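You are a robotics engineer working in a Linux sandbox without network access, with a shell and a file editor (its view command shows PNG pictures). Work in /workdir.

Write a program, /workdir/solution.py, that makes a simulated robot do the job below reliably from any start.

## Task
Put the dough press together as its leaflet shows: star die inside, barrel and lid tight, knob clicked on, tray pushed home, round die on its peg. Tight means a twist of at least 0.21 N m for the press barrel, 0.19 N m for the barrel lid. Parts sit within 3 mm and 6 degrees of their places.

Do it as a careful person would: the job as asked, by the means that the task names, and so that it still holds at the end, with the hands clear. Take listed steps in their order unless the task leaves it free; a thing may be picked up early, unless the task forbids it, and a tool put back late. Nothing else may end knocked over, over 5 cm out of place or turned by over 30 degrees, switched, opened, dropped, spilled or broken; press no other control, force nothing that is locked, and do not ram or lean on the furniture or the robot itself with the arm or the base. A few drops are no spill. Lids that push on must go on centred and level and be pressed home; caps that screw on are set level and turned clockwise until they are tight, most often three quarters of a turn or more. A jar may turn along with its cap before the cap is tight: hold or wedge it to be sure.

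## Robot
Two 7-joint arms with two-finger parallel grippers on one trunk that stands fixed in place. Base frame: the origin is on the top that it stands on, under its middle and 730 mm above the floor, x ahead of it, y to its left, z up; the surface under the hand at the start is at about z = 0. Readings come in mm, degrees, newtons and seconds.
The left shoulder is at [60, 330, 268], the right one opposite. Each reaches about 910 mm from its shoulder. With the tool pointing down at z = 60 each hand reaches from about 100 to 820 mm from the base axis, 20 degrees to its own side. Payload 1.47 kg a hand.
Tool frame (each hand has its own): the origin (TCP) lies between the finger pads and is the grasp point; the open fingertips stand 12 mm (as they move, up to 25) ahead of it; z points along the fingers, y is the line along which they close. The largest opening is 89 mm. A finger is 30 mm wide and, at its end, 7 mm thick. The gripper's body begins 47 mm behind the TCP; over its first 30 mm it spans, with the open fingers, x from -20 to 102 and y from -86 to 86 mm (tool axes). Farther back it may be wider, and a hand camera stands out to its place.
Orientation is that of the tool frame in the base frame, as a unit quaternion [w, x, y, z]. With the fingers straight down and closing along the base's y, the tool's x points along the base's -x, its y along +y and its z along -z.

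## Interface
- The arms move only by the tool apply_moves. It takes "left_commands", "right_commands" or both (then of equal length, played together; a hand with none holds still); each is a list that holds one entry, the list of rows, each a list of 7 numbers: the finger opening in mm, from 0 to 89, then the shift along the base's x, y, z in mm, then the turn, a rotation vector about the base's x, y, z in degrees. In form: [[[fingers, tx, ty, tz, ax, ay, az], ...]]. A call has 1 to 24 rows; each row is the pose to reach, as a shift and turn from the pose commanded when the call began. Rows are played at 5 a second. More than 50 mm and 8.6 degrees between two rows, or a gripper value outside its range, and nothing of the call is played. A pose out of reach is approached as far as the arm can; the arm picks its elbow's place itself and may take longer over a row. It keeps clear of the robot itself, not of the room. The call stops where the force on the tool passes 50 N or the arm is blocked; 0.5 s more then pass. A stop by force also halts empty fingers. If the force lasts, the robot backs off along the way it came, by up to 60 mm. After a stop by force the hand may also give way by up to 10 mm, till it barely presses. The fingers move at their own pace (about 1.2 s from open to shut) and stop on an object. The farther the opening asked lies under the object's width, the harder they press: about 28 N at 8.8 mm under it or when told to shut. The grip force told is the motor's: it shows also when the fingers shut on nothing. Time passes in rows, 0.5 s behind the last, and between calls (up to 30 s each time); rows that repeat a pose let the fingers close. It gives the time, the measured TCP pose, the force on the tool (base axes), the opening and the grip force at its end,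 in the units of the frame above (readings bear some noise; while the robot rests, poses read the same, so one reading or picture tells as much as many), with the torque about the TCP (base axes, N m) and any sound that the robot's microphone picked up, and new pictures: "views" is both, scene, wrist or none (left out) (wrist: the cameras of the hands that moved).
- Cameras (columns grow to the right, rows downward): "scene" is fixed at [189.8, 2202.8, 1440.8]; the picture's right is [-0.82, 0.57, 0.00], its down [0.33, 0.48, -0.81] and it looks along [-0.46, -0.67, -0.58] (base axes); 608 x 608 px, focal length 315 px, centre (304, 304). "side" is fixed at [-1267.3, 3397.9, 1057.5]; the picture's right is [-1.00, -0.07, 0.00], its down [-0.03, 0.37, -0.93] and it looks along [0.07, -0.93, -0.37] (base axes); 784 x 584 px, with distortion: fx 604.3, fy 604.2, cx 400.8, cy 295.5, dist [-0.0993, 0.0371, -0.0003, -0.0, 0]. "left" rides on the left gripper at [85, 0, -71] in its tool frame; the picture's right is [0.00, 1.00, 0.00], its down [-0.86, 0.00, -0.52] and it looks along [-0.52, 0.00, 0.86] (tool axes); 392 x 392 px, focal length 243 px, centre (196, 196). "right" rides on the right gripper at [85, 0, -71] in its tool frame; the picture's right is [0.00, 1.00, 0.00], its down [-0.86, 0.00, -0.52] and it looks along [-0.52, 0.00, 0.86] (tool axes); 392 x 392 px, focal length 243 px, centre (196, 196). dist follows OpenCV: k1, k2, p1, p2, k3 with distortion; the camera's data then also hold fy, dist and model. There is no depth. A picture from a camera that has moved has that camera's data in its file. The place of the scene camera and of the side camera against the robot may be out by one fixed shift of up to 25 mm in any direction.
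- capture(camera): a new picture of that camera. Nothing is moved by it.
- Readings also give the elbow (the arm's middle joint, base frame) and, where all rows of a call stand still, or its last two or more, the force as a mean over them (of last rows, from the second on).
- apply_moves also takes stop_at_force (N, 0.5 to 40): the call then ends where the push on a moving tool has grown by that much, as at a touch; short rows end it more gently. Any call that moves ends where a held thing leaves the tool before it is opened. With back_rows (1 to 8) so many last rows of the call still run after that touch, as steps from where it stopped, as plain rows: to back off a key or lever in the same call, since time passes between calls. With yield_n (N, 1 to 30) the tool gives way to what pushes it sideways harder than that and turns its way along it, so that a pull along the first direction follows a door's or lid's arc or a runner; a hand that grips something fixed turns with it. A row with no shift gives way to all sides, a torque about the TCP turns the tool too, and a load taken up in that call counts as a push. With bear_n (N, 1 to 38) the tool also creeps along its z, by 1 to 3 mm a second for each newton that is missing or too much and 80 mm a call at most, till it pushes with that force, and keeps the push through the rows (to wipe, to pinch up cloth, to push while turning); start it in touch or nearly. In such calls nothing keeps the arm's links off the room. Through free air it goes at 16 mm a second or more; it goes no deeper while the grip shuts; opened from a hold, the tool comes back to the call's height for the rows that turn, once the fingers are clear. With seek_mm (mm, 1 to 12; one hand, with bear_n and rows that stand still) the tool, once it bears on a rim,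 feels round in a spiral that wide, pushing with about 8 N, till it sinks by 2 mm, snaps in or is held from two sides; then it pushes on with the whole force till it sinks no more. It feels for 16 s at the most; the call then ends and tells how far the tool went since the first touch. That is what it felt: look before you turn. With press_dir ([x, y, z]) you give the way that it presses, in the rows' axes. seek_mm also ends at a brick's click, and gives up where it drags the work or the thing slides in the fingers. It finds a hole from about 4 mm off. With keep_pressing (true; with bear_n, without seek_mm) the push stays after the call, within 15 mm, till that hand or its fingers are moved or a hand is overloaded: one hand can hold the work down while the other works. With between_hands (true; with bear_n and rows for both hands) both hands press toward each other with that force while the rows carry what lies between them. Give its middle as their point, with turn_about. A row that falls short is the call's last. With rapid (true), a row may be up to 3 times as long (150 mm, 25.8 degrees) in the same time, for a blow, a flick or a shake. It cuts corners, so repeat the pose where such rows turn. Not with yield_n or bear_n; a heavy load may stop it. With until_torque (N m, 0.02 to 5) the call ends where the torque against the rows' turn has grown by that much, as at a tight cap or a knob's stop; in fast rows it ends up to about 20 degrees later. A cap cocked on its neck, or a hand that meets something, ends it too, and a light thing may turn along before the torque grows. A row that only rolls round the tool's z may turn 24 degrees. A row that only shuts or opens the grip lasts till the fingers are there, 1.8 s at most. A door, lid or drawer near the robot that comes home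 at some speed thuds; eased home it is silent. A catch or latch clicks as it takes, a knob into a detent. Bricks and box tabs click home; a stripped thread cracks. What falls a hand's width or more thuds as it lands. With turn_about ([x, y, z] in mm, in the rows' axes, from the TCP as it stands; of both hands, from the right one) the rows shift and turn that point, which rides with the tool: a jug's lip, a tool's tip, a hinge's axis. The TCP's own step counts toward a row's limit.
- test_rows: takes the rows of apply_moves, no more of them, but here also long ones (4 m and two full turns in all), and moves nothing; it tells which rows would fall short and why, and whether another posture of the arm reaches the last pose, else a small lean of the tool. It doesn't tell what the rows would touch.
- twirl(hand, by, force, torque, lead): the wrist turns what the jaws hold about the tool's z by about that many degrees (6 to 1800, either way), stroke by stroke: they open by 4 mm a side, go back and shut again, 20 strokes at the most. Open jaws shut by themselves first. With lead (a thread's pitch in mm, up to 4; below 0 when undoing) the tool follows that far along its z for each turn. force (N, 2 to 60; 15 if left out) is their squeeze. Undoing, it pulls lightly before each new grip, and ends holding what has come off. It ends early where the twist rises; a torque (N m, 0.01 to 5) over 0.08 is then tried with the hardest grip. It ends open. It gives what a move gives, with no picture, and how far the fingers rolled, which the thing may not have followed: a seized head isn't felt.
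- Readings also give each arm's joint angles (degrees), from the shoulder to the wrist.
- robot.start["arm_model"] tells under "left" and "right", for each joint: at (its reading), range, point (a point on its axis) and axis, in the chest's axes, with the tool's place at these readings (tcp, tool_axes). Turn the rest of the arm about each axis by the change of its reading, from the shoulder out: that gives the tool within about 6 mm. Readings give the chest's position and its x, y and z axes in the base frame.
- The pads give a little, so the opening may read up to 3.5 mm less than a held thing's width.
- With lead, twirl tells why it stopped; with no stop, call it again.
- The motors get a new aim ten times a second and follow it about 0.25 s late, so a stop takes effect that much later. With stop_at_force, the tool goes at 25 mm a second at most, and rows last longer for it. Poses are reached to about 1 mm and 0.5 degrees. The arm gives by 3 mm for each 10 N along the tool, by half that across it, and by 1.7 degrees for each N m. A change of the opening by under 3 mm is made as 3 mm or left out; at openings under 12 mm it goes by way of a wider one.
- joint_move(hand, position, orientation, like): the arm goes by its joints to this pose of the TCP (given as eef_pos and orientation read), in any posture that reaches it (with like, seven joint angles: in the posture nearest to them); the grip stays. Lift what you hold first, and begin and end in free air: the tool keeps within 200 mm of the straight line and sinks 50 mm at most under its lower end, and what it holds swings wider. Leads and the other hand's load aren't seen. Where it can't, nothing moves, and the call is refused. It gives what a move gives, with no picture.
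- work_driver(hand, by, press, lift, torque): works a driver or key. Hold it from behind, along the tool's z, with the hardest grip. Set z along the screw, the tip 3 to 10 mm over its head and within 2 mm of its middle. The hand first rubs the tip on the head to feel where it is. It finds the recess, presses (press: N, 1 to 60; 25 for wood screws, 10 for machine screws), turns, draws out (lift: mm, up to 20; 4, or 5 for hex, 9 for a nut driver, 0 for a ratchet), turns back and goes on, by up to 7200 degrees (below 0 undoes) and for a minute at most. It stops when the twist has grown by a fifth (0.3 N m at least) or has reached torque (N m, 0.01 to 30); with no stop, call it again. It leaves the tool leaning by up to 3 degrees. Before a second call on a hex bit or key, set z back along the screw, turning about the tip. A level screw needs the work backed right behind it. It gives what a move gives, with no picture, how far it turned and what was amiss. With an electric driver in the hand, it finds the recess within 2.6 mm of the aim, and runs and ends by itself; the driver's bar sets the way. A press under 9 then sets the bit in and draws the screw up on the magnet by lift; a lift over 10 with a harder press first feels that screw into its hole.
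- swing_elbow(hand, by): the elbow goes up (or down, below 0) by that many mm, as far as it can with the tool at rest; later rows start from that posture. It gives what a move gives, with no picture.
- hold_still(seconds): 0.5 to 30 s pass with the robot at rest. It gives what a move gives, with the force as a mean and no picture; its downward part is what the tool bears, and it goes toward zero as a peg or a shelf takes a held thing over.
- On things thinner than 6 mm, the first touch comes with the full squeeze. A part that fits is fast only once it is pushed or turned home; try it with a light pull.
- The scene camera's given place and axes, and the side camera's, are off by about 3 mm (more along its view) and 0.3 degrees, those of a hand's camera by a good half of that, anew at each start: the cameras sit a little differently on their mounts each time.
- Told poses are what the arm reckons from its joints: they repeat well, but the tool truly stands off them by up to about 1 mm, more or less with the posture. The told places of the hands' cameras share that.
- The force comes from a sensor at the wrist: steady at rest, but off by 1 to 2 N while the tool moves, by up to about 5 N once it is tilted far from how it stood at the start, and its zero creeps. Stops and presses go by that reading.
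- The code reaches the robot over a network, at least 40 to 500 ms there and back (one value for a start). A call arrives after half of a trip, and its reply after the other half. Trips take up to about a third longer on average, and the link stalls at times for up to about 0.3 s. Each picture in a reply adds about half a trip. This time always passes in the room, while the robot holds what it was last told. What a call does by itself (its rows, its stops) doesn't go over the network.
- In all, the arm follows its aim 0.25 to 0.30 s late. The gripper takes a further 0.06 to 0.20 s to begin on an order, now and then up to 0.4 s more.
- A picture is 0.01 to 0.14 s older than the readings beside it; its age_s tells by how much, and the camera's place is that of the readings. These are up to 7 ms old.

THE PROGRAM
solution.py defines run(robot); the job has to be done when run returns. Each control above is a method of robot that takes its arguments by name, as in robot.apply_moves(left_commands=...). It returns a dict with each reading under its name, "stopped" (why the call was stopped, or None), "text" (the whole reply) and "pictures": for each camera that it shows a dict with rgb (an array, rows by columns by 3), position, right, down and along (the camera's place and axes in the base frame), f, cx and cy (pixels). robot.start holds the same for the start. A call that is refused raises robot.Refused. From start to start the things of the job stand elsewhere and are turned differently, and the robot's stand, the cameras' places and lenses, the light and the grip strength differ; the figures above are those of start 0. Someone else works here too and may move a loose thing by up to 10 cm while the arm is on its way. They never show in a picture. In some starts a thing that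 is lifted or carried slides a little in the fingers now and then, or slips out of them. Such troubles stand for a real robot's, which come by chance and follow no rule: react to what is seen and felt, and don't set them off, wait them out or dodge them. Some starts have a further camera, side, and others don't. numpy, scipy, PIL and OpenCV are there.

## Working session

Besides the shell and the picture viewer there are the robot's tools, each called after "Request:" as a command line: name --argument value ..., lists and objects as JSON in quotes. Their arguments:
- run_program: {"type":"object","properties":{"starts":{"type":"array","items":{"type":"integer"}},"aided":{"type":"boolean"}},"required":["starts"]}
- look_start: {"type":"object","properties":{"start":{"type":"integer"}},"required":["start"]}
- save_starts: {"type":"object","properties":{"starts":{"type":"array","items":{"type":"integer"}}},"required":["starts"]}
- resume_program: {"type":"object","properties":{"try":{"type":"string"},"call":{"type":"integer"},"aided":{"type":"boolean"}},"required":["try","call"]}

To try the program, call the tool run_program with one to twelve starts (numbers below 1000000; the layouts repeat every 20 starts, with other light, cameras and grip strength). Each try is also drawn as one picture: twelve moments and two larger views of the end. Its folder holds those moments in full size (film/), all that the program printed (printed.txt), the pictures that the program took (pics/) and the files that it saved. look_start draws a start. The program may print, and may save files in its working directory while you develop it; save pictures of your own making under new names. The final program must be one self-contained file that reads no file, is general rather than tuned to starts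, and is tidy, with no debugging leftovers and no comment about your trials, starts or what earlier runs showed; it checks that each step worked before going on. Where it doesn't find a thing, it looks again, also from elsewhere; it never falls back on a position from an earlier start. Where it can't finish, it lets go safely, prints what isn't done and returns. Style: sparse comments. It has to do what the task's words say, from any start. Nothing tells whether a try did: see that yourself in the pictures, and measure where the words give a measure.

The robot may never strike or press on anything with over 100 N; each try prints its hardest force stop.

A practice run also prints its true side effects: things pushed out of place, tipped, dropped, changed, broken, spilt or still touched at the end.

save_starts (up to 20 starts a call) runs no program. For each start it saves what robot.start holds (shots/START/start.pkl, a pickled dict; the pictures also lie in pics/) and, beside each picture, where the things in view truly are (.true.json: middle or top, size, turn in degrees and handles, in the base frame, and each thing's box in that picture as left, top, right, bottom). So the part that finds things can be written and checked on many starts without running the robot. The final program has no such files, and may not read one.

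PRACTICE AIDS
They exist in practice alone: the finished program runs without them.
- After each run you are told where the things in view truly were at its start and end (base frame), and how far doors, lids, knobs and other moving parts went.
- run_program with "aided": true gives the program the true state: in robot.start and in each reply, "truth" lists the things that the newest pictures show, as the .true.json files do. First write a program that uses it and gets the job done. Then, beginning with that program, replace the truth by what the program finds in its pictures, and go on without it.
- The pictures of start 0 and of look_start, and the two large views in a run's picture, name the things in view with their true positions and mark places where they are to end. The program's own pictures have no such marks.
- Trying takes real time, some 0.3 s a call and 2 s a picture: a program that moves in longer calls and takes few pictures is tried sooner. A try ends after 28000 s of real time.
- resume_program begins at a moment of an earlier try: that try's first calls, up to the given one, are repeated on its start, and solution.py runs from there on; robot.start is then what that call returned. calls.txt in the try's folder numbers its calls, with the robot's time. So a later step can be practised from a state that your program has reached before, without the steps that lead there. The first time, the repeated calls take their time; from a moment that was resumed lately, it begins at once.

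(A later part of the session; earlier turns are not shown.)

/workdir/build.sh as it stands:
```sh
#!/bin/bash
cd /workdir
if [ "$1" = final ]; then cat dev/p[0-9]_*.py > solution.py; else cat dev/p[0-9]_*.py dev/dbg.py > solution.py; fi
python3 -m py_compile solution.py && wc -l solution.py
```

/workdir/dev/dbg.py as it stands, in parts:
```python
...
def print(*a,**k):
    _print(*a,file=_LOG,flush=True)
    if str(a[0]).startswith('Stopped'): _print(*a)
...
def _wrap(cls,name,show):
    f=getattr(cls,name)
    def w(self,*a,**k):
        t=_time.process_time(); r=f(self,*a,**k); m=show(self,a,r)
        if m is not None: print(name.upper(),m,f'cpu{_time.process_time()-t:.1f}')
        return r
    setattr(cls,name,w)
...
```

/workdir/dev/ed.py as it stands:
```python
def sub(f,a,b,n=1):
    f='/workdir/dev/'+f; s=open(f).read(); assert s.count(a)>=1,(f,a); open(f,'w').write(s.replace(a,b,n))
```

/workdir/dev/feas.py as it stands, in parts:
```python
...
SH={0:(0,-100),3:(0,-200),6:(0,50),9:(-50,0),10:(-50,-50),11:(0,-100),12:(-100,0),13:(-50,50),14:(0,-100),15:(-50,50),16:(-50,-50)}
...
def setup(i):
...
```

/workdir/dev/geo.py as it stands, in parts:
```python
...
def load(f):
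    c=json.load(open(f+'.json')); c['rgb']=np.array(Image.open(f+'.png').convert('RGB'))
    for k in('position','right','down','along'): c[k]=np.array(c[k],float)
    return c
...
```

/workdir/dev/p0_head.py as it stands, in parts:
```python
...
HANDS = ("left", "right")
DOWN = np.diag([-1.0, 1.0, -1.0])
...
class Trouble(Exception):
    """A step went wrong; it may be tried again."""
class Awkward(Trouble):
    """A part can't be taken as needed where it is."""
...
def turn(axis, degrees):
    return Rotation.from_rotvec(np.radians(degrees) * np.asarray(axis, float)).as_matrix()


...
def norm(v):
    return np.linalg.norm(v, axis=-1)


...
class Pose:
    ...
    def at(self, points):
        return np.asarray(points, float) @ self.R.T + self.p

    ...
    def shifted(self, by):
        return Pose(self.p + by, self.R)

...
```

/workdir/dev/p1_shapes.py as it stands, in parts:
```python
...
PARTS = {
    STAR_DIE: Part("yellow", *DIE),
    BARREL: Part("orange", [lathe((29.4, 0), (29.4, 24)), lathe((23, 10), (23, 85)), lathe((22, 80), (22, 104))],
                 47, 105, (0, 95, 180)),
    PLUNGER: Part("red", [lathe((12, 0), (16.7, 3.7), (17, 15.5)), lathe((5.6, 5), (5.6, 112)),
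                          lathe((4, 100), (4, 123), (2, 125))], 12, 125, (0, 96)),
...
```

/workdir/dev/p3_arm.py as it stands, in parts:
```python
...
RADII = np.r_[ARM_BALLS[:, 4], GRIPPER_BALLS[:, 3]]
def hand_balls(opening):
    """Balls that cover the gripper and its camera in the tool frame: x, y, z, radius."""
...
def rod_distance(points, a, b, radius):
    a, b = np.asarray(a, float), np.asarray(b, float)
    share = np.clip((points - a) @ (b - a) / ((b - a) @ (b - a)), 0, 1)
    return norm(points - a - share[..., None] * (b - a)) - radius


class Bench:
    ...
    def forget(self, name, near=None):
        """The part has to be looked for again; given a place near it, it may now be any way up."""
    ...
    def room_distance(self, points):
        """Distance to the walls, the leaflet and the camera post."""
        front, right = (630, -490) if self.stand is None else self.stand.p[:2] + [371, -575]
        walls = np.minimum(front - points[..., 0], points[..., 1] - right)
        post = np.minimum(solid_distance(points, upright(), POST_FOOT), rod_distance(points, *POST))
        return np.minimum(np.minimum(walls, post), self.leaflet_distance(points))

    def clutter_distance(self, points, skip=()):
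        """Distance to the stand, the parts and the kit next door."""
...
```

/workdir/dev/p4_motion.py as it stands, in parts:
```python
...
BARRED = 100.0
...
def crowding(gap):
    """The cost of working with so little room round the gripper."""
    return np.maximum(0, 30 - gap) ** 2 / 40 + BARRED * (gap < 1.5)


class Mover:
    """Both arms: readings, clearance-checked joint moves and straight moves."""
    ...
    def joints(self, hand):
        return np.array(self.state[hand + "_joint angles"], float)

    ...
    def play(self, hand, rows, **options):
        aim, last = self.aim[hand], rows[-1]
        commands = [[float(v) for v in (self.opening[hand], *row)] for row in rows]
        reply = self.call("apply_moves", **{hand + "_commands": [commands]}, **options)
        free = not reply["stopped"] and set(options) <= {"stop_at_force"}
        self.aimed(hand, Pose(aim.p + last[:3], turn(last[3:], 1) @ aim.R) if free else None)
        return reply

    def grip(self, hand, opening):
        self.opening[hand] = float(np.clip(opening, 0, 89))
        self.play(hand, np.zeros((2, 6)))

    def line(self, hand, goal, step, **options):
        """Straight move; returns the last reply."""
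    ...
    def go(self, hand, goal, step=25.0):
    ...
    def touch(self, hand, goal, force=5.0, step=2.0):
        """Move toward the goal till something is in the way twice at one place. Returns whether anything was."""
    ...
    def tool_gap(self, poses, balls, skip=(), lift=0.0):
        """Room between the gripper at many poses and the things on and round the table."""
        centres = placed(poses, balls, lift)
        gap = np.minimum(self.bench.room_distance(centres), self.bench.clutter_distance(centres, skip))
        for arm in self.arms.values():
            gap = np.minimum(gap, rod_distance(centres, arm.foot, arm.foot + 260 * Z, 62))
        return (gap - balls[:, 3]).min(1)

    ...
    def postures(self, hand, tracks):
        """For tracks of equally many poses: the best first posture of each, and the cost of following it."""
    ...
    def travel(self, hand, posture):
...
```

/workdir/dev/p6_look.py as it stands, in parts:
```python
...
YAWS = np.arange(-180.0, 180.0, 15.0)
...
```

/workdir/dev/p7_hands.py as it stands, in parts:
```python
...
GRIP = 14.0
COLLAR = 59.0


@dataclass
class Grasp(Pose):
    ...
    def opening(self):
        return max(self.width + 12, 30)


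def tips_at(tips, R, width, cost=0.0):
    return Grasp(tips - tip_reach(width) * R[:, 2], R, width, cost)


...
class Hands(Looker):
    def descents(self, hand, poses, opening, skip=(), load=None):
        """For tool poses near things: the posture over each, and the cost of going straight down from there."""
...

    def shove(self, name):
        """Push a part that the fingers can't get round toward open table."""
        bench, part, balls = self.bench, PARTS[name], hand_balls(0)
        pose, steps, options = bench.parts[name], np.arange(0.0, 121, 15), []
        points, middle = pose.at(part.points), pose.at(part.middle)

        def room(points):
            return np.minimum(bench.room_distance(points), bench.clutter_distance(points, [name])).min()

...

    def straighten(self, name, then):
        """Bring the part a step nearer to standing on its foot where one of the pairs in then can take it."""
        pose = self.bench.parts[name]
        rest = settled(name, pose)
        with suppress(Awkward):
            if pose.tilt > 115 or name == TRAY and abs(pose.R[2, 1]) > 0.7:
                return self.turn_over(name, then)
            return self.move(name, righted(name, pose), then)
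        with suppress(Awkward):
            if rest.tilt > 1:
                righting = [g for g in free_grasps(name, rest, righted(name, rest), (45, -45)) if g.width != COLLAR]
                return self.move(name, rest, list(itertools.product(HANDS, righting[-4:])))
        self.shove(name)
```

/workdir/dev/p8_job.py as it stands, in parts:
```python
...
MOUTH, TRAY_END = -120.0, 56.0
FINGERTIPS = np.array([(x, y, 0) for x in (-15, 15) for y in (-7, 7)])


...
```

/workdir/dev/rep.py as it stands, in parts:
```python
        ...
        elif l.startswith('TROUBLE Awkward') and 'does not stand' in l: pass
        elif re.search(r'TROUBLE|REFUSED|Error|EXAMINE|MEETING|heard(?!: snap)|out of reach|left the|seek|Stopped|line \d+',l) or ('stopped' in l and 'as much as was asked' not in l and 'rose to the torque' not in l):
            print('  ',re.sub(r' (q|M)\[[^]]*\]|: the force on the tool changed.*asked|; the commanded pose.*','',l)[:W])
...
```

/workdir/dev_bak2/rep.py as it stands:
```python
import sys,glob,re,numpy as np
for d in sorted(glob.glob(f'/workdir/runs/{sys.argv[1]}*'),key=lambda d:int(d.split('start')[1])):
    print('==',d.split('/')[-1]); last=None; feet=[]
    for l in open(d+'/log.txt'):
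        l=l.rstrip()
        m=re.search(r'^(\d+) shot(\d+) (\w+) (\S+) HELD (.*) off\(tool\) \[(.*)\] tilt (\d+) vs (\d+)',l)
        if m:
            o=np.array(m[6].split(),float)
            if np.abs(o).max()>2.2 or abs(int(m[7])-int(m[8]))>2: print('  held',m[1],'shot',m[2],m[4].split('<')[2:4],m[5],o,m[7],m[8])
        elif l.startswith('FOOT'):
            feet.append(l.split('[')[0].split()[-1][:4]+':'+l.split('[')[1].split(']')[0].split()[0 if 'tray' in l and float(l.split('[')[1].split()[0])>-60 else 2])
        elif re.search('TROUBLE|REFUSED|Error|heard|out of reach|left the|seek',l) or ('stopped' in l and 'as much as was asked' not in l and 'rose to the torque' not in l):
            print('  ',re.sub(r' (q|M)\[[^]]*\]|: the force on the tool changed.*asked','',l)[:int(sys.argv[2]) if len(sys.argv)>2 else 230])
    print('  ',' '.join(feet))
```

```bash
cd /workdir/dev; export OMP_NUM_THREADS=1; grep BAD /tmp/c1.txt /tmp/c2.txt -h | awk '{print $1}' > /tmp/bad.txt; cp p7_hands.py old/p7_shove.py; python3 - <<'E'
from ed import sub
s=open('p7_hands.py').read()
a=s.index('    def shove('); b=s.index('    def straighten(')
s=s[:a]+'''    def ways_out(self, name):
        """Straight ways along which the part can slide, the one that ends in the most open place first."""
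        bench, pose, ways = self.bench, self.bench.parts[name], []
        points, middle = pose.at(PARTS[name].points) + 3 * Z, pose.at(PARTS[name].middle)

        def room(points):
            feet = [rod_distance(points, arm.foot, arm.foot + 260 * Z, 62) for arm in self.arms.values()]
            return np.min([bench.room_distance(points), bench.clutter_distance(points, [name]), *feet])

        for yaw in YAWS:
            steps = np.arange(15.0, 121, 15)[:, None] * (turn(Z, yaw) @ X)
            free = np.logical_and.accumulate([room(points + step) > min(room(points), 0) - 1 for step in steps])
            if free[1]:
                end = middle + steps[free][-1]
                ways.append((room(end + [[0, 0, 30], [0, 0, 70]]) - norm(end[:2] - [300, 0]) / 4, steps[free][-1]))
        return [way for _, way in sorted(ways, key=lambda way: -way[0])]

    def drag(self, name):
        """Press shut fingertips on a part that they can't get round, and draw it toward open table."""
        part, pose, balls = PARTS[name], self.bench.parts[name], hand_balls(0)
        middle, top = pose.at(part.middle), pose.at(part.points)[:, 2].max()
        spot, starts = np.r_[middle[:2], top - (4 if part.cavity is None else 12)], []
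        for yaw, lean, roll in itertools.product(YAWS, (20, 40, 55), range(0, 360, 90)):
            R = turn(Z, yaw) @ turn(Y, lean) @ DOWN @ turn(Z, roll)
            corners = FINGERTIPS @ R.T
            starts.append(tips_at(spot - corners[corners[:, 2].argsort()[:2]].mean(0), R, 0))
        reaches = {hand: self.descents(hand, starts, 0, [name]) for hand in HANDS}
        for way, hand in itertools.product(self.ways_out(name)[:5], sorted(HANDS, key=lambda hand: reaches[hand][1].min())):
            q, cost = reaches[hand]
            some = np.argsort(cost)[:30]
            tracks = [[starts[k].shifted(share * way) for share in np.linspace(0, 1, 5)] for k in some]
            cost = cost[some] + self.postures(hand, tracks)[1] + [crowding(self.tool_gap(t, balls, [name]).min()) for t in tracks]
            if cost.min() < BARRED:
                break
        else:
            raise Awkward(f"there was no way to get at the {name}")
        best = some[cost.argmin()]
        self.travel(hand, q[best])
        self.grip(hand, 0)
        self.bench.forget(name, middle + way)
        self.go(hand, starts[best].shifted(30 * Z))
        if self.touch(hand, starts[best].shifted(-12 * Z)):
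            self.go(hand, self.aim[hand].shifted(-1.5 * Z))
        self.line(hand, self.aim[hand].shifted(way), 4, stop_at_force=15)

'''+s[b:].replace('self.shove(name)','self.drag(name)')
s=s.replace('COLLAR = 59.0\n','COLLAR = 59.0\nFINGERTIPS = np.array([(x, y, 0) for x in (-15, 15) for y in (-7, 7)])\n')
open('p7_hands.py','w').write(s)
sub('p8_job.py','FINGERTIPS = np.array([(x, y, 0) for x in (-15, 15) for y in (-7, 7)])\n','')
E
cd ..; ./build.sh; cd dev; (timeout 570 python3 cover.py l $(head -28 /tmp/bad.txt) 28 29 45 56 90 > /tmp/d1.txt 2>&1 & timeout 570 python3 cover.py l $(tail -28 /tmp/bad.txt) 192 193 204 216 227 245 > /tmp/d2.txt 2>&1; wait); cat /tmp/d1.txt /tmp/d2.txt | awk '{print $2}' | sort | uniq -c; cat /tmp/d1.txt /tmp/d2.txt | grep -E "BAD|Error|line" | cut -c1-170 | sed 's/there was no way to.*//'
```

```text
1905 solution.py
     13 BAD
     54 OK
1002 BAD 12 plunger tilt 0 abs [98, -528, 62] rel [-172, -558] FAIL 
1027 BAD 12 star_die tilt 90 abs [628, -504, 21] rel [358, -534] FAIL 
1065 BAD 18 round_die tilt 90 abs [733, 353, 21] rel [363, 323] FAIL 
1097 BAD 1 barrel_lid tilt 90 abs [116, 376, 28] rel [-254, 346] FAIL 
29 BAD 18 star_die tilt 90 abs [350, 38, 33] rel [-20, 8] FAIL 
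56 BAD 7 catch_tray tilt 0 abs [385, 95, 25] rel [15, 65] FAIL 
90 BAD 13 plunger tilt 96 abs [320, 94, 24] rel [0, 14] FAIL 
1223 BAD 0 star_die tilt 90 abs [734, 221, 21] rel [364, 291] FAIL 
1231 BAD 8 round_die tilt 90 abs [97, -390, 21] rel [-273, -420] FAIL 
1243 BAD 4 star_die tilt 90 abs [32, 267, 21] rel [-338, 237] FAIL 
1249 BAD 6 star_die tilt 90 abs [73, -14, 21] rel [-297, -94] FAIL 
192 BAD 16 palm_knob tilt 109 abs [291, -34, 32] rel [-29, -14] FAIL 
193 BAD 12 barrel_lid tilt 0 abs [316, 52, 22] rel [46, 22] FAIL 
```

```bash
cd /workdir; cat exp.sh; cat > dev/x4.py <<'E'


_leg=Mover.leg; _dropped=set(); _rng=np.random.default_rng(int(_time.time()*1000)%100000)
def _l(self,hand,q,halvings=3):
    L=self.load[hand]
    if L and L.name not in _dropped and _rng.random()<0.55:
        _dropped.add(L.name)
        _leg(self,hand,self.joints(hand)+(q-self.joints(hand))*_rng.uniform(0.2,1),halvings)
        a=_rng.uniform(0,2*np.pi); ax=np.array([np.cos(a),np.sin(a),0])*_rng.uniform(0,5); v=np.r_[_rng.normal(0,6,2),8]
        self.load[hand]=None; self.bench.forget(L.name,self.pose(hand).p)
        self.play(hand,[np.r_[v*k,ax*k] for k in (1,2,3)])
        self.opening[hand]=L.width+20
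        self.play(hand,[np.r_[v*k,-ax*k] for k in (1,2,3)])
        raise Trouble(f"TEST drop of {L.name}")
    return _leg(self,hand,q,halvings)
Mover.leg=_l
_wrap(Job,'drag',lambda s,a,r:a[0])
E
./exp.sh x4.py; sed -i 's/REFUSED|Error|EXAMINE/REFUSED|DRAG|Error|EXAMINE/' dev/rep.py
```

```text
#!/bin/bash
# exp.sh FILE : program + debug + an experiment that redefines _run
cd /workdir; cat dev/p[0-9]_*.py dev/dbg.py dev/$1 > solution.py; python3 -m py_compile solution.py && echo ok
ok
```

Request:
run_program --starts '[14,15,3,7]' --aided true

```text
start 14: the program ran to its end; ended at 1408 s after 797 calls; force stops 0; side effects: none; picture: runs/020_start14/film.png
truly, at the start (base frame, mm): star die middle [244.0, -221.0, 6.0], turned 48.0 degrees; plunger middle [393.0, 121.0, 63.0], turned 127.0 degrees; catch tray middle [188.0, 257.0, 13.0], turned 165.0 degrees; press barrel middle [377.0, -359.0, 27.0], turned 128.0 degrees; barrel lid middle [452.0, 24.0, 10.0], turned 90.0 degrees; palm knob middle [205.0, -417.0, 15.0], turned 81.0 degrees; dough press leaflet middle [626.0, -94.0, 133.0], turned -90.0 degrees
truly, at the end (base frame, mm): plunger middle [370.0, -70.0, 159.0], turned -130.0 degrees; catch tray middle [348.0, -71.0, 25.0], turned -90.0 degrees; round die middle [341.0, -176.0, 18.0], turned 172.0 degrees; press barrel middle [370.0, -70.0, 127.0], turned -155.0 degrees; barrel lid middle [370.0, -70.0, 176.0], turned -15.0 degrees; palm knob middle [370.0, -70.0, 224.0], turned 122.0 degrees

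start 15: the program ran to its end; ended at 1186 s after 600 calls; force stops 0; side effects: none; picture: runs/020_start15/film.png
truly, at the start (base frame, mm): star die middle [386.0, 375.0, 6.0], turned 175.0 degrees; plunger middle [114.0, 73.0, 63.0], turned -64.0 degrees; catch tray middle [213.0, 254.0, 13.0], turned -135.0 degrees; round die middle [146.0, -45.0, 6.0], turned 47.0 degrees; press barrel middle [355.0, -209.0, 27.0], turned 16.0 degrees; barrel lid middle [389.0, 214.0, 10.0], turned 136.0 degrees; palm knob middle [405.0, -110.0, 15.0], turned -47.0 degrees; dough press leaflet middle [571.0, 117.0, 133.0], turned -88.0 degrees; caddy handle middle [410.0, 580.0, 67.0], turned -90.0 degrees
truly, at the end (base frame, mm): star die middle [320.0, 80.0, 90.0], turned 90.0 degrees; plunger middle [320.0, 81.0, 159.0], turned 174.0 degrees; catch tray middle [298.0, 80.0, 25.0], turned 90.0 degrees; round die middle [291.0, -24.0, 18.0], turned -154.0 degrees; press barrel middle [320.0, 80.0, 127.0], turned -76.0 degrees; barrel lid middle [320.0, 80.0, 176.0], turned 127.0 degrees; palm knob middle [320.0, 81.0, 224.0], turned -172.0 degrees

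start 3: the program ran to its end; ended at 1606 s after 894 calls; force stops 1, the hardest at 50 N; side effects: none; picture: runs/020_start3/film.png
truly, at the start (base frame, mm): star die middle [320.0, 165.0, 6.0], turned 169.0 degrees; plunger middle [396.0, 80.0, 63.0], turned -175.0 degrees; catch tray middle [178.0, -199.0, 13.0], turned -34.0 degrees; round die middle [324.0, -15.0, 6.0], turned 162.0 degrees; press barrel middle [210.0, -549.0, 27.0], turned 18.0 degrees; barrel lid middle [415.0, -31.0, 10.0], turned -5.0 degrees; palm knob middle [260.0, -377.0, 15.0], turned -123.0 degrees; dough press leaflet middle [586.0, -180.0, 133.0], turned -92.0 degrees; caddy handle middle [460.0, 330.0, 67.0], turned -90.0 degrees; dye pot middle [360.0, 320.0, 29.0], turned -90.0 degrees
truly, at the end (base frame, mm): star die middle [370.0, -170.0, 90.0], turned -87.0 degrees; plunger middle [370.0, -170.0, 159.0], turned 77.0 degrees; catch tray middle [348.0, -170.0, 25.0], turned 90.0 degrees; round die middle [340.0, -274.0, 18.0], turned -113.0 degrees; press barrel middle [370.0, -170.0, 127.0], turned -146.0 degrees; barrel lid middle [370.0, -170.0, 176.0], turned 55.0 degrees; palm knob middle [370.0, -170.0, 224.0], turned 60.0 degrees

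start 7: the program ran to its end; ended at 1677 s after 923 calls; force stops 0; side effects: press barrel on the floor; picture: runs/020_start7/film.png
truly, at the start (base frame, mm): star die middle [470.0, 263.0, 6.0], turned -170.0 degrees; plunger middle [483.0, 128.0, 63.0], turned 11.0 degrees; catch tray middle [227.0, 237.0, 13.0], turned -81.0 degrees; round die middle [287.0, -186.0, 6.0], turned 134.0 degrees; press barrel middle [411.0, -242.0, 27.0], turned 126.0 degrees; barrel lid middle [214.0, 51.0, 10.0], turned 8.0 degrees; palm knob middle [480.0, -125.0, 15.0], turned -79.0 degrees; dough press leaflet middle [624.0, 10.0, 133.0], turned -90.0 degrees; caddy handle middle [460.0, 530.0, 67.0], turned -90.0 degrees; dye pot middle [360.0, 520.0, 29.0], turned -90.0 degrees
truly, at the end (base frame, mm): star die middle [370.0, 30.0, 90.0], turned -16.0 degrees; plunger middle [483.0, 128.0, 63.0], turned 11.0 degrees; catch tray middle [227.0, 237.0, 13.0], turned -81.0 degrees; round die middle [287.0, -186.0, 6.0], turned 134.0 degrees; press barrel middle [-296.0, -318.0, -703.0], turned 69.0 degrees; barrel lid middle [214.0, 51.0, 10.0], turned 8.0 degrees; palm knob middle [480.0, -125.0, 15.0], turned -79.0 degrees
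Stopped, as the press barrel was not found. Not fitted: press barrel, plunger, barrel lid, palm knob, catch tray, round die.
```

```bash
cd /workdir; cat > r.sh <<'E'
#!/bin/bash
python3 dev/rep.py $1 ${2:-150} | grep -v "Awkward there was no way to take" | sed -E 's/ cpu[0-9.]+$//; s/TROUBLE Trouble //; s/F\[[^]]*\] //' | uniq -c | sed -E 's/^ +1 +/ /' | awk -v N=${3:-45} '/== /{n=0} {n++; if(n<N || /cpu.*calls/) print}'
E
chmod +x r.sh; ./r.sh 020
```

```text
 == 020_start3
 held 64 shot 14 ['check_hold', 'fetch'] star die [-0.7  0.1 -4.3] 0 0
 70 t125.3 r lower<drop_in<fit {'bear_n': 8, 'seek_mm': 5} p[ 375.7 -178.4  111.1] tilt0.6 w42.1/27.9 !! the right tool went since the f
 76 t148.0 r lower<drop_in<fit {'bear_n': 8, 'seek_mm': 5} p[ 368.2 -177.   111.3] tilt0.3 w42.1/27.8 !! the right tool went since th
 82 t170.3 r lower<drop_in<fit {'bear_n': 8, 'seek_mm': 5} p[ 362.7 -176.6  111.5] tilt0.5 w41.6/27.8 !! the right tool went since th
 the star die did not go down into its place
 88 t180.3 r _l<follow<travel<set_down<recover  p[ 383.3 -258.5  182. ] tilt0.3 w61.6/0.1 !! heard: thud
 TEST drop of star die
 EXAMINE star die [ 463.2 -310.5    6. ] tilt 0 truth ([463.0, -310.0, 6.0], 0)
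 EXAMINE star die [201.3 -40.1   6. ] tilt 0 truth ([201.0, -40.0, 6.0], 0)
 195 t350.6 r _l<follow<travel<set_down<move  p[ 241.  -575.6  215.2] tilt44.8 w65.9/0.1 !! heard: thud
 TEST drop of press barrel
 EXAMINE press barrel [ 227.4 -612.    26.8] tilt 95 truth ([227.0, -612.0, 27.0], 95)
 EXAMINE press barrel [ 400.8 -520.4   52.5] tilt 0 truth ([400.0, -520.0, 53.0], 0)
 EXAMINE press barrel [ 349.4 -556.6   52.5] tilt 0 truth ([349.0, -557.0, 53.0], 0)
 314 t586.0 r _l<follow<travel<fetch<lower  p[ 396.3 -196.9  403.7] tilt0.2 w32.1/0.0 !! heard: thud, thud
 TEST drop of plunger
 heard while still ['heard: thud']
 EXAMINE plunger [ 381.9 -328.3   12. ] tilt 96 truth ([381.0, -328.0, 11.0], 96)
 EXAMINE plunger [ 359.6 -521.4   12. ] tilt 96 truth ([359.0, -521.0, 11.0], 96)
 REFUSED leg<_l<follow<travel<set_down it found no way there; nothing moved
 TROUBLE Refusal joint_move was refused: it found no way there; nothing moved
 EXAMINE plunger [ 440.8 -521.9   62.5] tilt 0 truth ([440.0, -522.0, 63.0], 0)
 453 t815.3 l _l<follow<travel<fetch<lower  p[ 433.5 -110.9  293.1] tilt0.2 w75.6/0.0 !! heard: thud
 TEST drop of barrel lid
 EXAMINE barrel lid [439.3 104.4  10. ] tilt 0 truth ([439.0, 104.0, 10.0], 0)
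 493 t884.8 l lower<screw_on<fit {'bear_n': 8, 'seek_mm': 5} p[ 370.1 -168.8  196.5] tilt0.6 w54.8/27.6 !! the left tool went since t
 525 t1003.0 r touch<set_down<move<straighten<fetch {'stop_at_force': 5.0} p[ 403.2 -520.4   48.8] tilt45.0 w27.3/0.1 !! stopped in r
 the palm knob slipped out of the fingers
 EXAMINE palm knob [ 435.2 -524.5   15. ] tilt 0 truth ([435.0, -524.0, 15.0], 0)
 558 t1050.9 r _l<follow<travel<fetch<lower  p[ 456.7 -308.3  274. ] tilt0.9 w62.1/0.0 !! heard: thud
 TEST drop of palm knob
 EXAMINE palm knob [ 458.1 -360.3   15. ] tilt 180 truth ([458.0, -360.0, 10.0], 180)
 583 t1092.6 r grip<close_on<pick<turn_over<straighten  p[ 457.1 -361.    39.7] tilt29.5 w41.3/28.4 !! stopped in row 1 (right hand):
 MEETING [ 318.6 -144.4  340. ]
 REFUSED leg<_l<follow<travel<turn_over it found no way there; nothing moved
 TROUBLE Refusal joint_move was refused: it found no way there; nothing moved
 REFUSED leg<_l<leg<_l<follow it found no way there; nothing moved
 TROUBLE Refusal joint_move was refused: it found no way there; nothing moved
 EXAMINE palm knob [405.7 160.8  15. ] tilt 0 truth ([405.0, 161.0, 15.0], 0)
 681 t1259.9 l _l<follow<travel<set_down<move  p[ 211.4 -196.4  184.4] tilt29.8 w75.9/0.2 !! heard: thud
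 TEST drop of catch tray
 EXAMINE catch tray [ 183.4 -206.1   13. ] tilt 0 truth ([183.0, -206.0, 13.0], 0)
 EXAMINE catch tray [ 440.7 -519.3   13. ] tilt 0 truth ([440.0, -520.0, 13.0], 0)
 (0.3) (-0.4) (-0.1) (0.3) (0.8) snap (-0.3) (0.4) push -75.8 True  (0.2) t 1606.2 cpu 115 calls 891
 == 020_start7
 44 t76.3 l _l<follow<travel<fetch<lower  p[361.9   7.6 234.7] tilt0.3 w62.3/0.1 !! heard: thud
 TEST drop of star die
 EXAMINE star die [482.6 -32.4   6. ] tilt 0 truth ([482.0, -33.0, 6.0], 0)
 107 t181.6 r _l<follow<travel<set_down<move  p[ 430.8 -374.4  177.3] tilt43.4 w67.3/0.1 !! heard: thud
 TEST drop of press barrel
 heard while still ['heard: thud, thud']
      2    EXAMINE press barrel None tilt None truth ([-296.0, -318.0, -703.0], 95)
 REFUSED leg<_l<follow<travel<look_at it found no way there; nothing moved
 TROUBLE Refusal joint_move was refused: it found no way there; nothing moved
 EXAMINE press barrel None tilt None truth ([-296.0, -318.0, -703.0], 95)
 TROUBLE Missing the press barrel was not found
 EXAMINE press barrel None tilt None truth ([-296.0, -318.0, -703.0], 95)
 TROUBLE Blocked there was no clear way for the right arm
 EXAMINE press barrel None tilt None truth ([-296.0, -318.0, -703.0], 95)
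 375 t668.7 r leg<_l<follow<travel<look_at  p[  29.2 -207.6  479.7] tilt49.4 w88.9/0.0 like-err49 !! the right upper arm leant on som
 the right arm was stopped (right hand): the arm was blocked (upper arm on something outside)
 EXAMINE press barrel None tilt None truth ([-296.0, -318.0, -703.0], 95)
 REFUSED leg<_l<follow<park<travel it found no way there; nothing moved
 TROUBLE Refusal joint_move was refused: it found no way there; nothing moved
 REFUSED leg<_l<leg<_l<follow it found no way there; nothing moved
 TROUBLE Refusal joint_move was refused: it found no way there; nothing moved
 REFUSED leg<_l<leg<_l<leg it found no way there; nothing moved
 TROUBLE Refusal joint_move was refused: it found no way there; nothing moved
 REFUSED leg<_l<leg<_l<leg it found no way there; nothing moved
 TROUBLE Refusal joint_move was refused: it found no way there; nothing moved
 EXAMINE press barrel None tilt None truth ([-296.0, -318.0, -703.0], 95)
 REFUSED leg<_l<follow<travel<look_at it found no way there; nothing moved
 TROUBLE Refusal joint_move was refused: it found no way there; nothing moved
 REFUSED leg<_l<leg<_l<follow it found no way there; nothing moved
 TROUBLE Refusal joint_move was refused: it found no way there; nothing moved
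 REFUSED leg<_l<leg<_l<leg it found no way there; nothing moved
 TROUBLE Refusal joint_move was refused: it found no way there; nothing moved
 REFUSED leg<_l<leg<_l<leg it found no way there; nothing moved
 TROUBLE Refusal joint_move was refused: it found no way there; nothing moved
      3    EXAMINE press barrel None tilt None truth ([-296.0, -318.0, -703.0], 95)
 728 t1342.8 r leg<_l<follow<park<travel  p[-185.2 -293.5  426.4] tilt53.4 w88.9/0.0 like-err4 !! the right upper arm leant on someth
 the right arm was stopped (right hand): the arm was blocked (upper arm on something outside)
 EXAMINE press barrel None tilt None truth ([-296.0, -318.0, -703.0], 95)
 803 t1490.4 r leg<_l<follow<travel<look_at  p[ 187.  -220.4  957.4] tilt169.6 w88.9/0.0 like-err79 !! the right upper arm leant on s
 the right arm was stopped (right hand): the arm was blocked (upper arm on something outside)
 EXAMINE press barrel None tilt None truth ([-296.0, -318.0, -703.0], 95)
 TROUBLE Missing the press barrel was not found
 Stopped, as the press barrel was not found. Not fitted: press barrel, plunger, barrel lid, palm knob, catch tray, round die.
 (0.4) t 1676.7 cpu 254 calls 914
 == 020_start14
 70 t115.3 r _l<follow<travel<fetch<lower  p[215.2  96.9 238.8] tilt0.5 w62.4/0.1 !! heard: thud
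 TEST drop of star die
 EXAMINE star die [205.1  89.8   6. ] tilt 0 truth ([206.0, 91.0, 6.0], 0)
 132 t213.0 r _l<follow<travel<set_down<move  p[ 472.9 -475.8  197.1] tilt47.2 w65.9/0.1 !! heard: thud
 TEST drop of press barrel
 EXAMINE press barrel [ 549.2 -502.2   26.8] tilt 95 truth ([550.0, -502.0, 27.0], 95)
 EXAMINE press barrel [ 479.  -440.1   52.5] tilt 0 truth ([480.0, -440.0, 53.0], 0)
 232 t417.6 r _l<follow<travel<fetch<lower  p[353.5  42.2 345.4] tilt0.5 w31.9/0.0 !! heard: thud
 TEST drop of plunger
 EXAMINE plunger [335.4 129.3  12. ] tilt 96 truth ([336.0, 131.0, 11.0], 96)
 EXAMINE plunger [ 438.4 -440.9   62.5] tilt 0 truth ([440.0, -441.0, 63.0], 0)
 TEST drop of barrel lid
 EXAMINE barrel lid [362.3  40.4  20.5] tilt 180 truth ([362.0, 41.0, 10.0], 180)
 361 t636.9 r grip<close_on<pick<turn_over<straighten  p[364.3  55.1  46.8] tilt29.5 w37.2/0.2 !! stopped in row 2 (right hand): the hel
 EXAMINE barrel lid [361.6  35.2  16.5] tilt 180 truth ([363.0, 36.0, 10.0], 180)
 MEETING [ 322.1 -137.   324.3]
 REFUSED leg<_l<follow<travel<turn_over it found no way there; nothing moved
 TROUBLE Refusal joint_move was refused: it found no way there; nothing moved
 REFUSED leg<_l<leg<_l<follow it found no way there; nothing moved
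 TROUBLE Refusal joint_move was refused: it found no way there; nothing moved
 EXAMINE barrel lid [439.9 240.   10. ] tilt 0 truth ([439.0, 241.0, 10.0], 0)
 486 t898.8 r _l<follow<travel<set_down<move  p[ 275.7 -418.   169.2] tilt45.0 w60.9/0.1 !! heard: thud
 TEST drop of palm knob
 EXAMINE palm knob [ 263.9 -381.8   19.4] tilt 120 truth ([265.0, -381.0, 19.0], 108)
 MEETING [ 321.3 -138.7  322.7]
 REFUSED leg<_l<follow<travel<turn_over it found no way there; nothing moved
 TROUBLE Refusal joint_move was refused: it found no way there; nothing moved
 EXAMINE palm knob [421.7 227.8  15. ] tilt 0 truth ([422.0, 229.0, 15.0], 0)
 629 t1125.0 l _l<follow<travel<fetch<start_tray  p[ 158.9 -129.4  183.1] tilt29.8 w76.0/0.0 !! heard: thud
 TEST drop of catch tray
 TROUBLE Blocked there was no clear way for the right arm
 EXAMINE catch tray [ 183.2 -102.6   13. ] tilt 0 truth ([183.0, -102.0, 13.0], 0)
 712 t1278.4 r _l<follow<travel<set_down<move  p[ 167.2 -178.9  235.9] tilt29.9 w62.8/0.1 !! heard: thud
 TEST drop of round die
 EXAMINE round die [ 171.8 -178.1    6. ] tilt 0 truth ([173.0, -177.0, 6.0], 0)
 EXAMINE round die [ 440.4 -440.7    6. ] tilt 0 truth ([442.0, -440.0, 6.0], 0)
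 (-0.6) (-0.8) (-0.3) (0.5) (0.9) snap (0.0) (0.5) push -53.9 True  (-0.3) t 1408.3 cpu 121 calls 794
 == 020_start15
 57 t99.4 l _l<follow<travel<fetch<lower  p[408.8 306.9 166.1] tilt0.1 w63.3/0.1 !! heard: thud
 TEST drop of star die
 EXAMINE star die [395.3 316.    6. ] tilt 0 truth ([396.0, 317.0, 6.0], 0)
 93 t163.7 l lower<drop_in<fit {'bear_n': 8, 'seek_mm': 5} p[318.1  80.7 112.5] tilt0.7 w42.0/27.5 !! the left tool went since the fi
 REFUSED leg<_l<follow<travel<set_down it found no way there; nothing moved
 TROUBLE Refusal joint_move was refused: it found no way there; nothing moved
 TEST drop of press barrel
 EXAMINE press barrel [ 323.7 -293.1   26.8] tilt 95 truth ([325.0, -293.0, 27.0], 95)
 EXAMINE press barrel [318.9 400.1  26.8] tilt 95 truth ([319.0, 402.0, 27.0], 95)
 EXAMINE press barrel [399.9 438.4  52.5] tilt 0 truth ([400.0, 439.0, 53.0], 0)
 269 t537.8 r _l<follow<travel<fetch<lower  p[ 97.9  90.9 301.7] tilt0.5 w31.9/0.1 !! heard: thud
 TEST drop of plunger
 EXAMINE plunger [224.7 169.   12. ] tilt 96 truth ([226.0, 170.0, 11.0], 96)
 EXAMINE plunger [439.6 437.8  62.5] tilt 0 truth ([440.0, 439.0, 63.0], 0)
 TEST drop of catch tray
 EXAMINE catch tray [224.4 236.1  13. ] tilt 0 truth ([225.0, 237.0, 13.0], 0)
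 536 t1076.5 r _l<follow<travel<fetch<lower  p[245.8  58.5 196.6] tilt3.5 w63.3/0.0 !! heard: thud
 TEST drop of round die
 EXAMINE round die [146.6  34.5   6. ] tilt 0 truth ([147.0, 35.0, 6.0], 0)
 (1.1) (0.5) (0.9) (1.1) (1.7) snap (0.3) (-0.3) push -54.5 True  (0.2) t 1185.6 cpu 67 calls 599
```

```bash
cd /workdir; sed -n '/^5[0-9] /,/^77 /p' runs/020_start3/log.txt | grep -A40 "shot1[34]" | grep -v "leg<" | sed -E 's/ q\[[^]]*\]//; s/<(fetch|slide_in|fit)[^ ]*//; s/\(.*hand\).*//' | cut -c1-250 | head -24; grep -B9 -A6 "^93 t" runs/020_start15/log.txt | sed -E 's/ q\[[^]]*\]//; s/<(fetch|slide_in|fit)[^ ]*//; s/\(.*hand\).*//' | cut -c1-280;  grep -B2 "leant" runs/020_start7/log.txt | sed -E 's/F\[[^]]*\] M\[[^]]*\]//' | cut -c1-250
```

```text
58 shot13 right pick
SLIDE 0.8786882942286147
59 t93.8 r rise<pick  p[319.1 165.7 193.5] tilt0.1 F[ 0.   0.1 -0.2] M[0.0, 0.0, -0.01] w42.1/27.4
ROUTE 2 cpu0.1
64 shot14 right check_hold HELD star die off(tool) [-0.7  0.1 -4.3] tilt 0 vs 0
SLIDE -2.8064756537771185
65 t102.1 r go<lower<drop_in  p[ 370.2 -170.6  129.6] tilt0.2 F[-0.2  0.3 -0.2] M[-0.03, -0.01, -0.01] w42.1/28.4
FOOT star die [ -0.3  -0.2 105.1] cpu0.0
66 t105.1 r touch<lower<drop_in {'stop_at_force': 5.0} p[ 370.8 -170.4  111.2] tilt0.1 F[-0.2 -0.1  0.4] M[0.0, 0.04, 0.0] w42.1/28.2 !! stopped in row 11 
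67 t106.4 r touch<lower<drop_in {'stop_at_force': 5.0} p[ 370.9 -170.2  111.3] tilt0.4 F[-0.1 -0.2  0.6] M[0.07, 0.03, -0.01] w42.1/27.6 !! stopped in row 3 
69 shot15 right check_hold<lower<drop_in HELD star die off(tool) [-1.2  0.5 -1.2] tilt 0 vs 0
SLIDE -0.14141966747181275
FOOT star die [ 0.6  0.2 86.8] cpu0.0
70 t125.3 r lower<drop_in {'bear_n': 8, 'seek_mm': 5} p[ 375.7 -178.4  111.1] tilt0.6 F[1.8 1.6 7.4] M[0.09, 0.03, -0.04] w42.1/27.9 !! the right tool went since the first touch: [4.7, -8.1, 0.0]
71 t126.4 r go<lower<drop_in  p[ 374.  -179.6  111.3] tilt0.5 F[0.6 0.7 4.5] M[0.03, -0.01, -0.02] w42.1/27.4
FOOT star die [ 3.7 -9.3 86.8] cpu0.0
72 t127.7 r touch<lower<drop_in {'stop_at_force': 5.0} p[ 373.8 -179.8  111.3] tilt0.4 F[-0.4 -0.1  0.9] M[0.05, -0.07, -0.02] w42.1/27.8 !! stopped in row 3 
73 t128.9 r touch<lower<drop_in {'stop_at_force': 5.0} p[ 372.7 -180.   111.2] tilt0.4 F[0.  0.2 0.3] M[-0.01, 0.05, -0.01] w42.1/27.8 !! stopped in row 3 
75 shot16 right check_hold<lower<drop_in HELD star die off(tool) [-1.4  0.6 -1.3] tilt 0 vs 0
SLIDE -0.30777306067018434
FOOT star die [ 2.6 -9.6 86.7] cpu0.0
76 t148.0 r lower<drop_in {'bear_n': 8, 'seek_mm': 5} p[ 368.2 -177.   111.3] tilt0.3 F[-1.7 -5.5  9.4] M[0.05, 0.26, 0.13] w42.1/27.8 !! the right tool went since the first touch: [-5.7, 2.5, 0.1]
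77 t149.1 r go<lower<drop_in  p[ 368.2 -176.5  111.4] tilt0.3 F[-1.4 -2.7  5.3] M[0.08, 0.17, 0.07] w42.1/27.8
87 shot20 left check_hold HELD star die off(tool) [1.3 0.4 0.3] tilt 0 vs 0
SLIDE 1.496656373643694
88 t147.6 l go<lower<drop_in  p[319.4  78.7 132.7] tilt0.5 F[ 0.5 -0.1  0.2] M[0.02, 0.07, 0.0] w42.0/27.7
FOOT star die [ -0.1   0.2 104.8] cpu0.0
89 t150.7 l touch<lower<drop_in {'stop_at_force': 5.0} p[319.6  78.4 114.6] tilt0.5 F[0.  0.3 0.1] M[0.02, 0.05, 0.0] w42.0/27.6 !! stopped in row 11 
90 t152.1 l touch<lower<drop_in {'stop_at_force': 5.0} p[319.8  78.3 114.9] tilt0.5 F[0.1 0.3 0.7] M[0.01, 0.05, 0.0] w42.0/27.4 !! stopped in row 3 
92 shot21 left check_hold<lower<drop_in HELD star die off(tool) [ 1.4  0.2 -0.1] tilt 0 vs 0
SLIDE 0.9129235902517244
FOOT star die [ 0.3 -0.2 86.9] cpu0.0
93 t163.7 l lower<drop_in {'bear_n': 8, 'seek_mm': 5} p[318.1  80.7 112.5] tilt0.7 F[ 1.  -1.   0.9] M[0.04, 0.06, -0.02] w42.0/27.5 !! the left tool went since the first touch: [-1.6, 2.4, -2.3] | stopped in row 3 
94 t164.9 l go<lower<drop_in  p[318.2  80.9 114.3] tilt0.7 F[ 0.4 -0.4  0.1] M[0.08, 0.05, -0.01] w42.0/27.5
FOOT star die [-1.   2.  86.4] cpu0.0
95 t166.6 l touch<lower<drop_in {'stop_at_force': 5.0} p[318.7  80.5 112.3] tilt0.7 F[ 0.5 -0.4  0.7] M[0.06, 0.07, 0.0] w42.0/27.9 !! stopped in row 4 
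96 t168.2 l touch<lower<drop_in {'stop_at_force': 5.0} p[318.7  80.6 112.3] tilt0.7 F[ 0.2 -0.4  0.7] M[0.06, 0.04, -0.01] w42.0/27.7 !! stopped in row 3 
98 shot22 left check_hold<lower<drop_in HELD star die off(tool) [1.3 0.3 0.4] tilt 1 vs 1
SLIDE 1.0470410765536233
374 t659.2 l leg<_l<follow<park<travel  p[304.  501.7 437.7] tilt0.0  w88.9/0.1 q[-34, -30, 0, 110, 0, 100, -67] like-err1
ROUTE 4 cpu6.5
375 t668.7 r leg<_l<follow<travel<look_at  p[  29.2 -207.6  479.7] tilt49.4  w88.9/0.0 q[116, -46, -32, 116, 26, 128, 101] like-err49 !! the right upper arm leant on something, up to 30 N | stopped (right hand): the arm was blocked (upper arm on some
--
ROUTE 3 cpu3.8
727 t1340.8 r leg<_l<follow<park<travel  p[-254.5 -179.2  314. ] tilt24.2  w88.9/0.0 q[100, -18, 56, 112, -2, 95, 54] like-err2
728 t1342.8 r leg<_l<follow<park<travel  p[-185.2 -293.5  426.4] tilt53.4  w88.9/0.0 q[85, -32, 76, 94, -8, 135, 68] like-err4 !! the right upper arm leant on something, up to 49 N | stopped (right hand): the arm was blocked (upper arm on something o
TROUBLE Trouble the right arm was stopped (right hand): the arm was blocked (upper arm on something outside); the commanded pose is now the measured one
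ROUTE 4 cpu4.9
730 t1352.7 r leg<_l<follow<travel<look_at  p[-155.4  -58.8  529.8] tilt49.0  w88.9/0.0 q[41, -36, 75, 76, -16, 118, 20] like-err1 !! the right upper arm leant on something, up to 6 N
--
ROUTE 4 cpu6.6
802 t1485.8 r leg<_l<follow<travel<look_at  p[-152.8 -105.   558.9] tilt67.3  w88.9/0.0 q[168, -42, 2, 115, 132, -60, -68] like-err173
803 t1490.4 r leg<_l<follow<travel<look_at  p[ 187.  -220.4  957.4] tilt169.6  w88.9/0.0 q[127, -50, -26, 111, -20, -55, 67] like-err79 !! the right upper arm leant on something, up to 48 N | stopped (right hand): the arm was blocked (upper arm on so
```

```bash
cd /workdir/dev; export OMP_NUM_THREADS=1; cat > t.py <<'E'
exec(open('/workdir/dev/feas.py').read().split("if __name__")[0])
j=setup(7); A=j.arms['right']
for q in ([116,-46,-32,116,26,128,101],[85,-32,76,94,-8,135,68],[127,-50,-26,111,-20,-55,67],[100,-18,56,112,-2,95,54],[41,-36,75,76,-16,118,20]):
    c=A.balls(np.array([q],float))[0]; r=j.bench.room_distance(c)-RADII; k=r[1:12].argmin()+1
    print(q,k,c[k].round(),r[k].round(), 'ymin',(c[:,1]-RADII).min().round(),'xmin',(c[:15,0]-RADII[:15]).min().round(),c[9].round(),c[8].round())
import re
Q={h:[] for h in 'lr'}
for f in glob.glob('/workdir/runs/01[5-9]*/log.txt'):
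    if '018_start16' in f: continue
    i=int(f.split('start')[1].split('/')[0])%20; sy=30+SH.get(i,(0,0))[1]
    for m in re.finditer(r' t[\d.]+ ([lr]) .* q(\[[^]]*\])',open(f).read()): Q[m[1]].append(eval(m[2])+[sy])
for h in 'lr':
    q=np.array(Q[h]); print(h,np.percentile(q,[0,0.5,99.5,100],axis=0).round().astype(int).tolist())
q=np.array(Q['r'],float); c=A.balls(q[:,:7]); g=(c[:,1:12,1]-RADII[1:12]).min(1)-(q[:,7]-575); print(np.sort(g)[:200:10].round())
E
python3 t.py; grep -l "leant" ../runs/*/log.txt
```

```text
[116, -46, -32, 116, 26, 128, 101] 9 [ 234. -477.  475.] 9.0 ymin -536.0 xmin -74.0 [ 234. -477.  475.] [ 150. -480.  508.]
[85, -32, 76, 94, -8, 135, 68] 8 [  -7. -481.  515.] 8.0 ymin -537.0 xmin -212.0 [  21. -410.  562.] [  -7. -481.  515.]
[127, -50, -26, 111, -20, -55, 67] 8 [ 182. -475.  497.] 14.0 ymin -531.0 xmin -66.0 [ 263. -448.  467.] [ 182. -475.  497.]
[100, -18, 56, 112, -2, 95, 54] 8 [  23. -412.  551.] 77.0 ymin -468.0 xmin -182.0 [  60. -334.  576.] [  23. -412.  551.]
[41, -36, 75, 76, -16, 118, 20] 7 [ -67. -407.  473.] 86.0 ymin -459.0 xmin -258.0 [ -37. -375.  556.] [-105. -402.  504.]
l [[-92, -84, -81, 37, -97, -73, -153, -170], [-59, -52, -62, 58, -71, 8, -143, -170], [117, 55, 55, 168, 44, 115, 144, 80], [136, 71, 78, 174, 82, 134, 158, 80]]
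r [[-62, -55, -55, 22, -156, -42, -157, -170], [-46, -45, -50, 51, -100, 14, -152, -170], [93, 52, 54, 170, 92, 134, 151, 80], [113, 77, 81, 172, 147, 158, 161, 80]]
[ 2. 21. 28. 30. 31. 37. 41. 46. 51. 54. 56. 58. 60. 61. 62. 63. 64. 65. 65. 66.]
../runs/012_start22/log.txt
../runs/020_start7/log.txt
```

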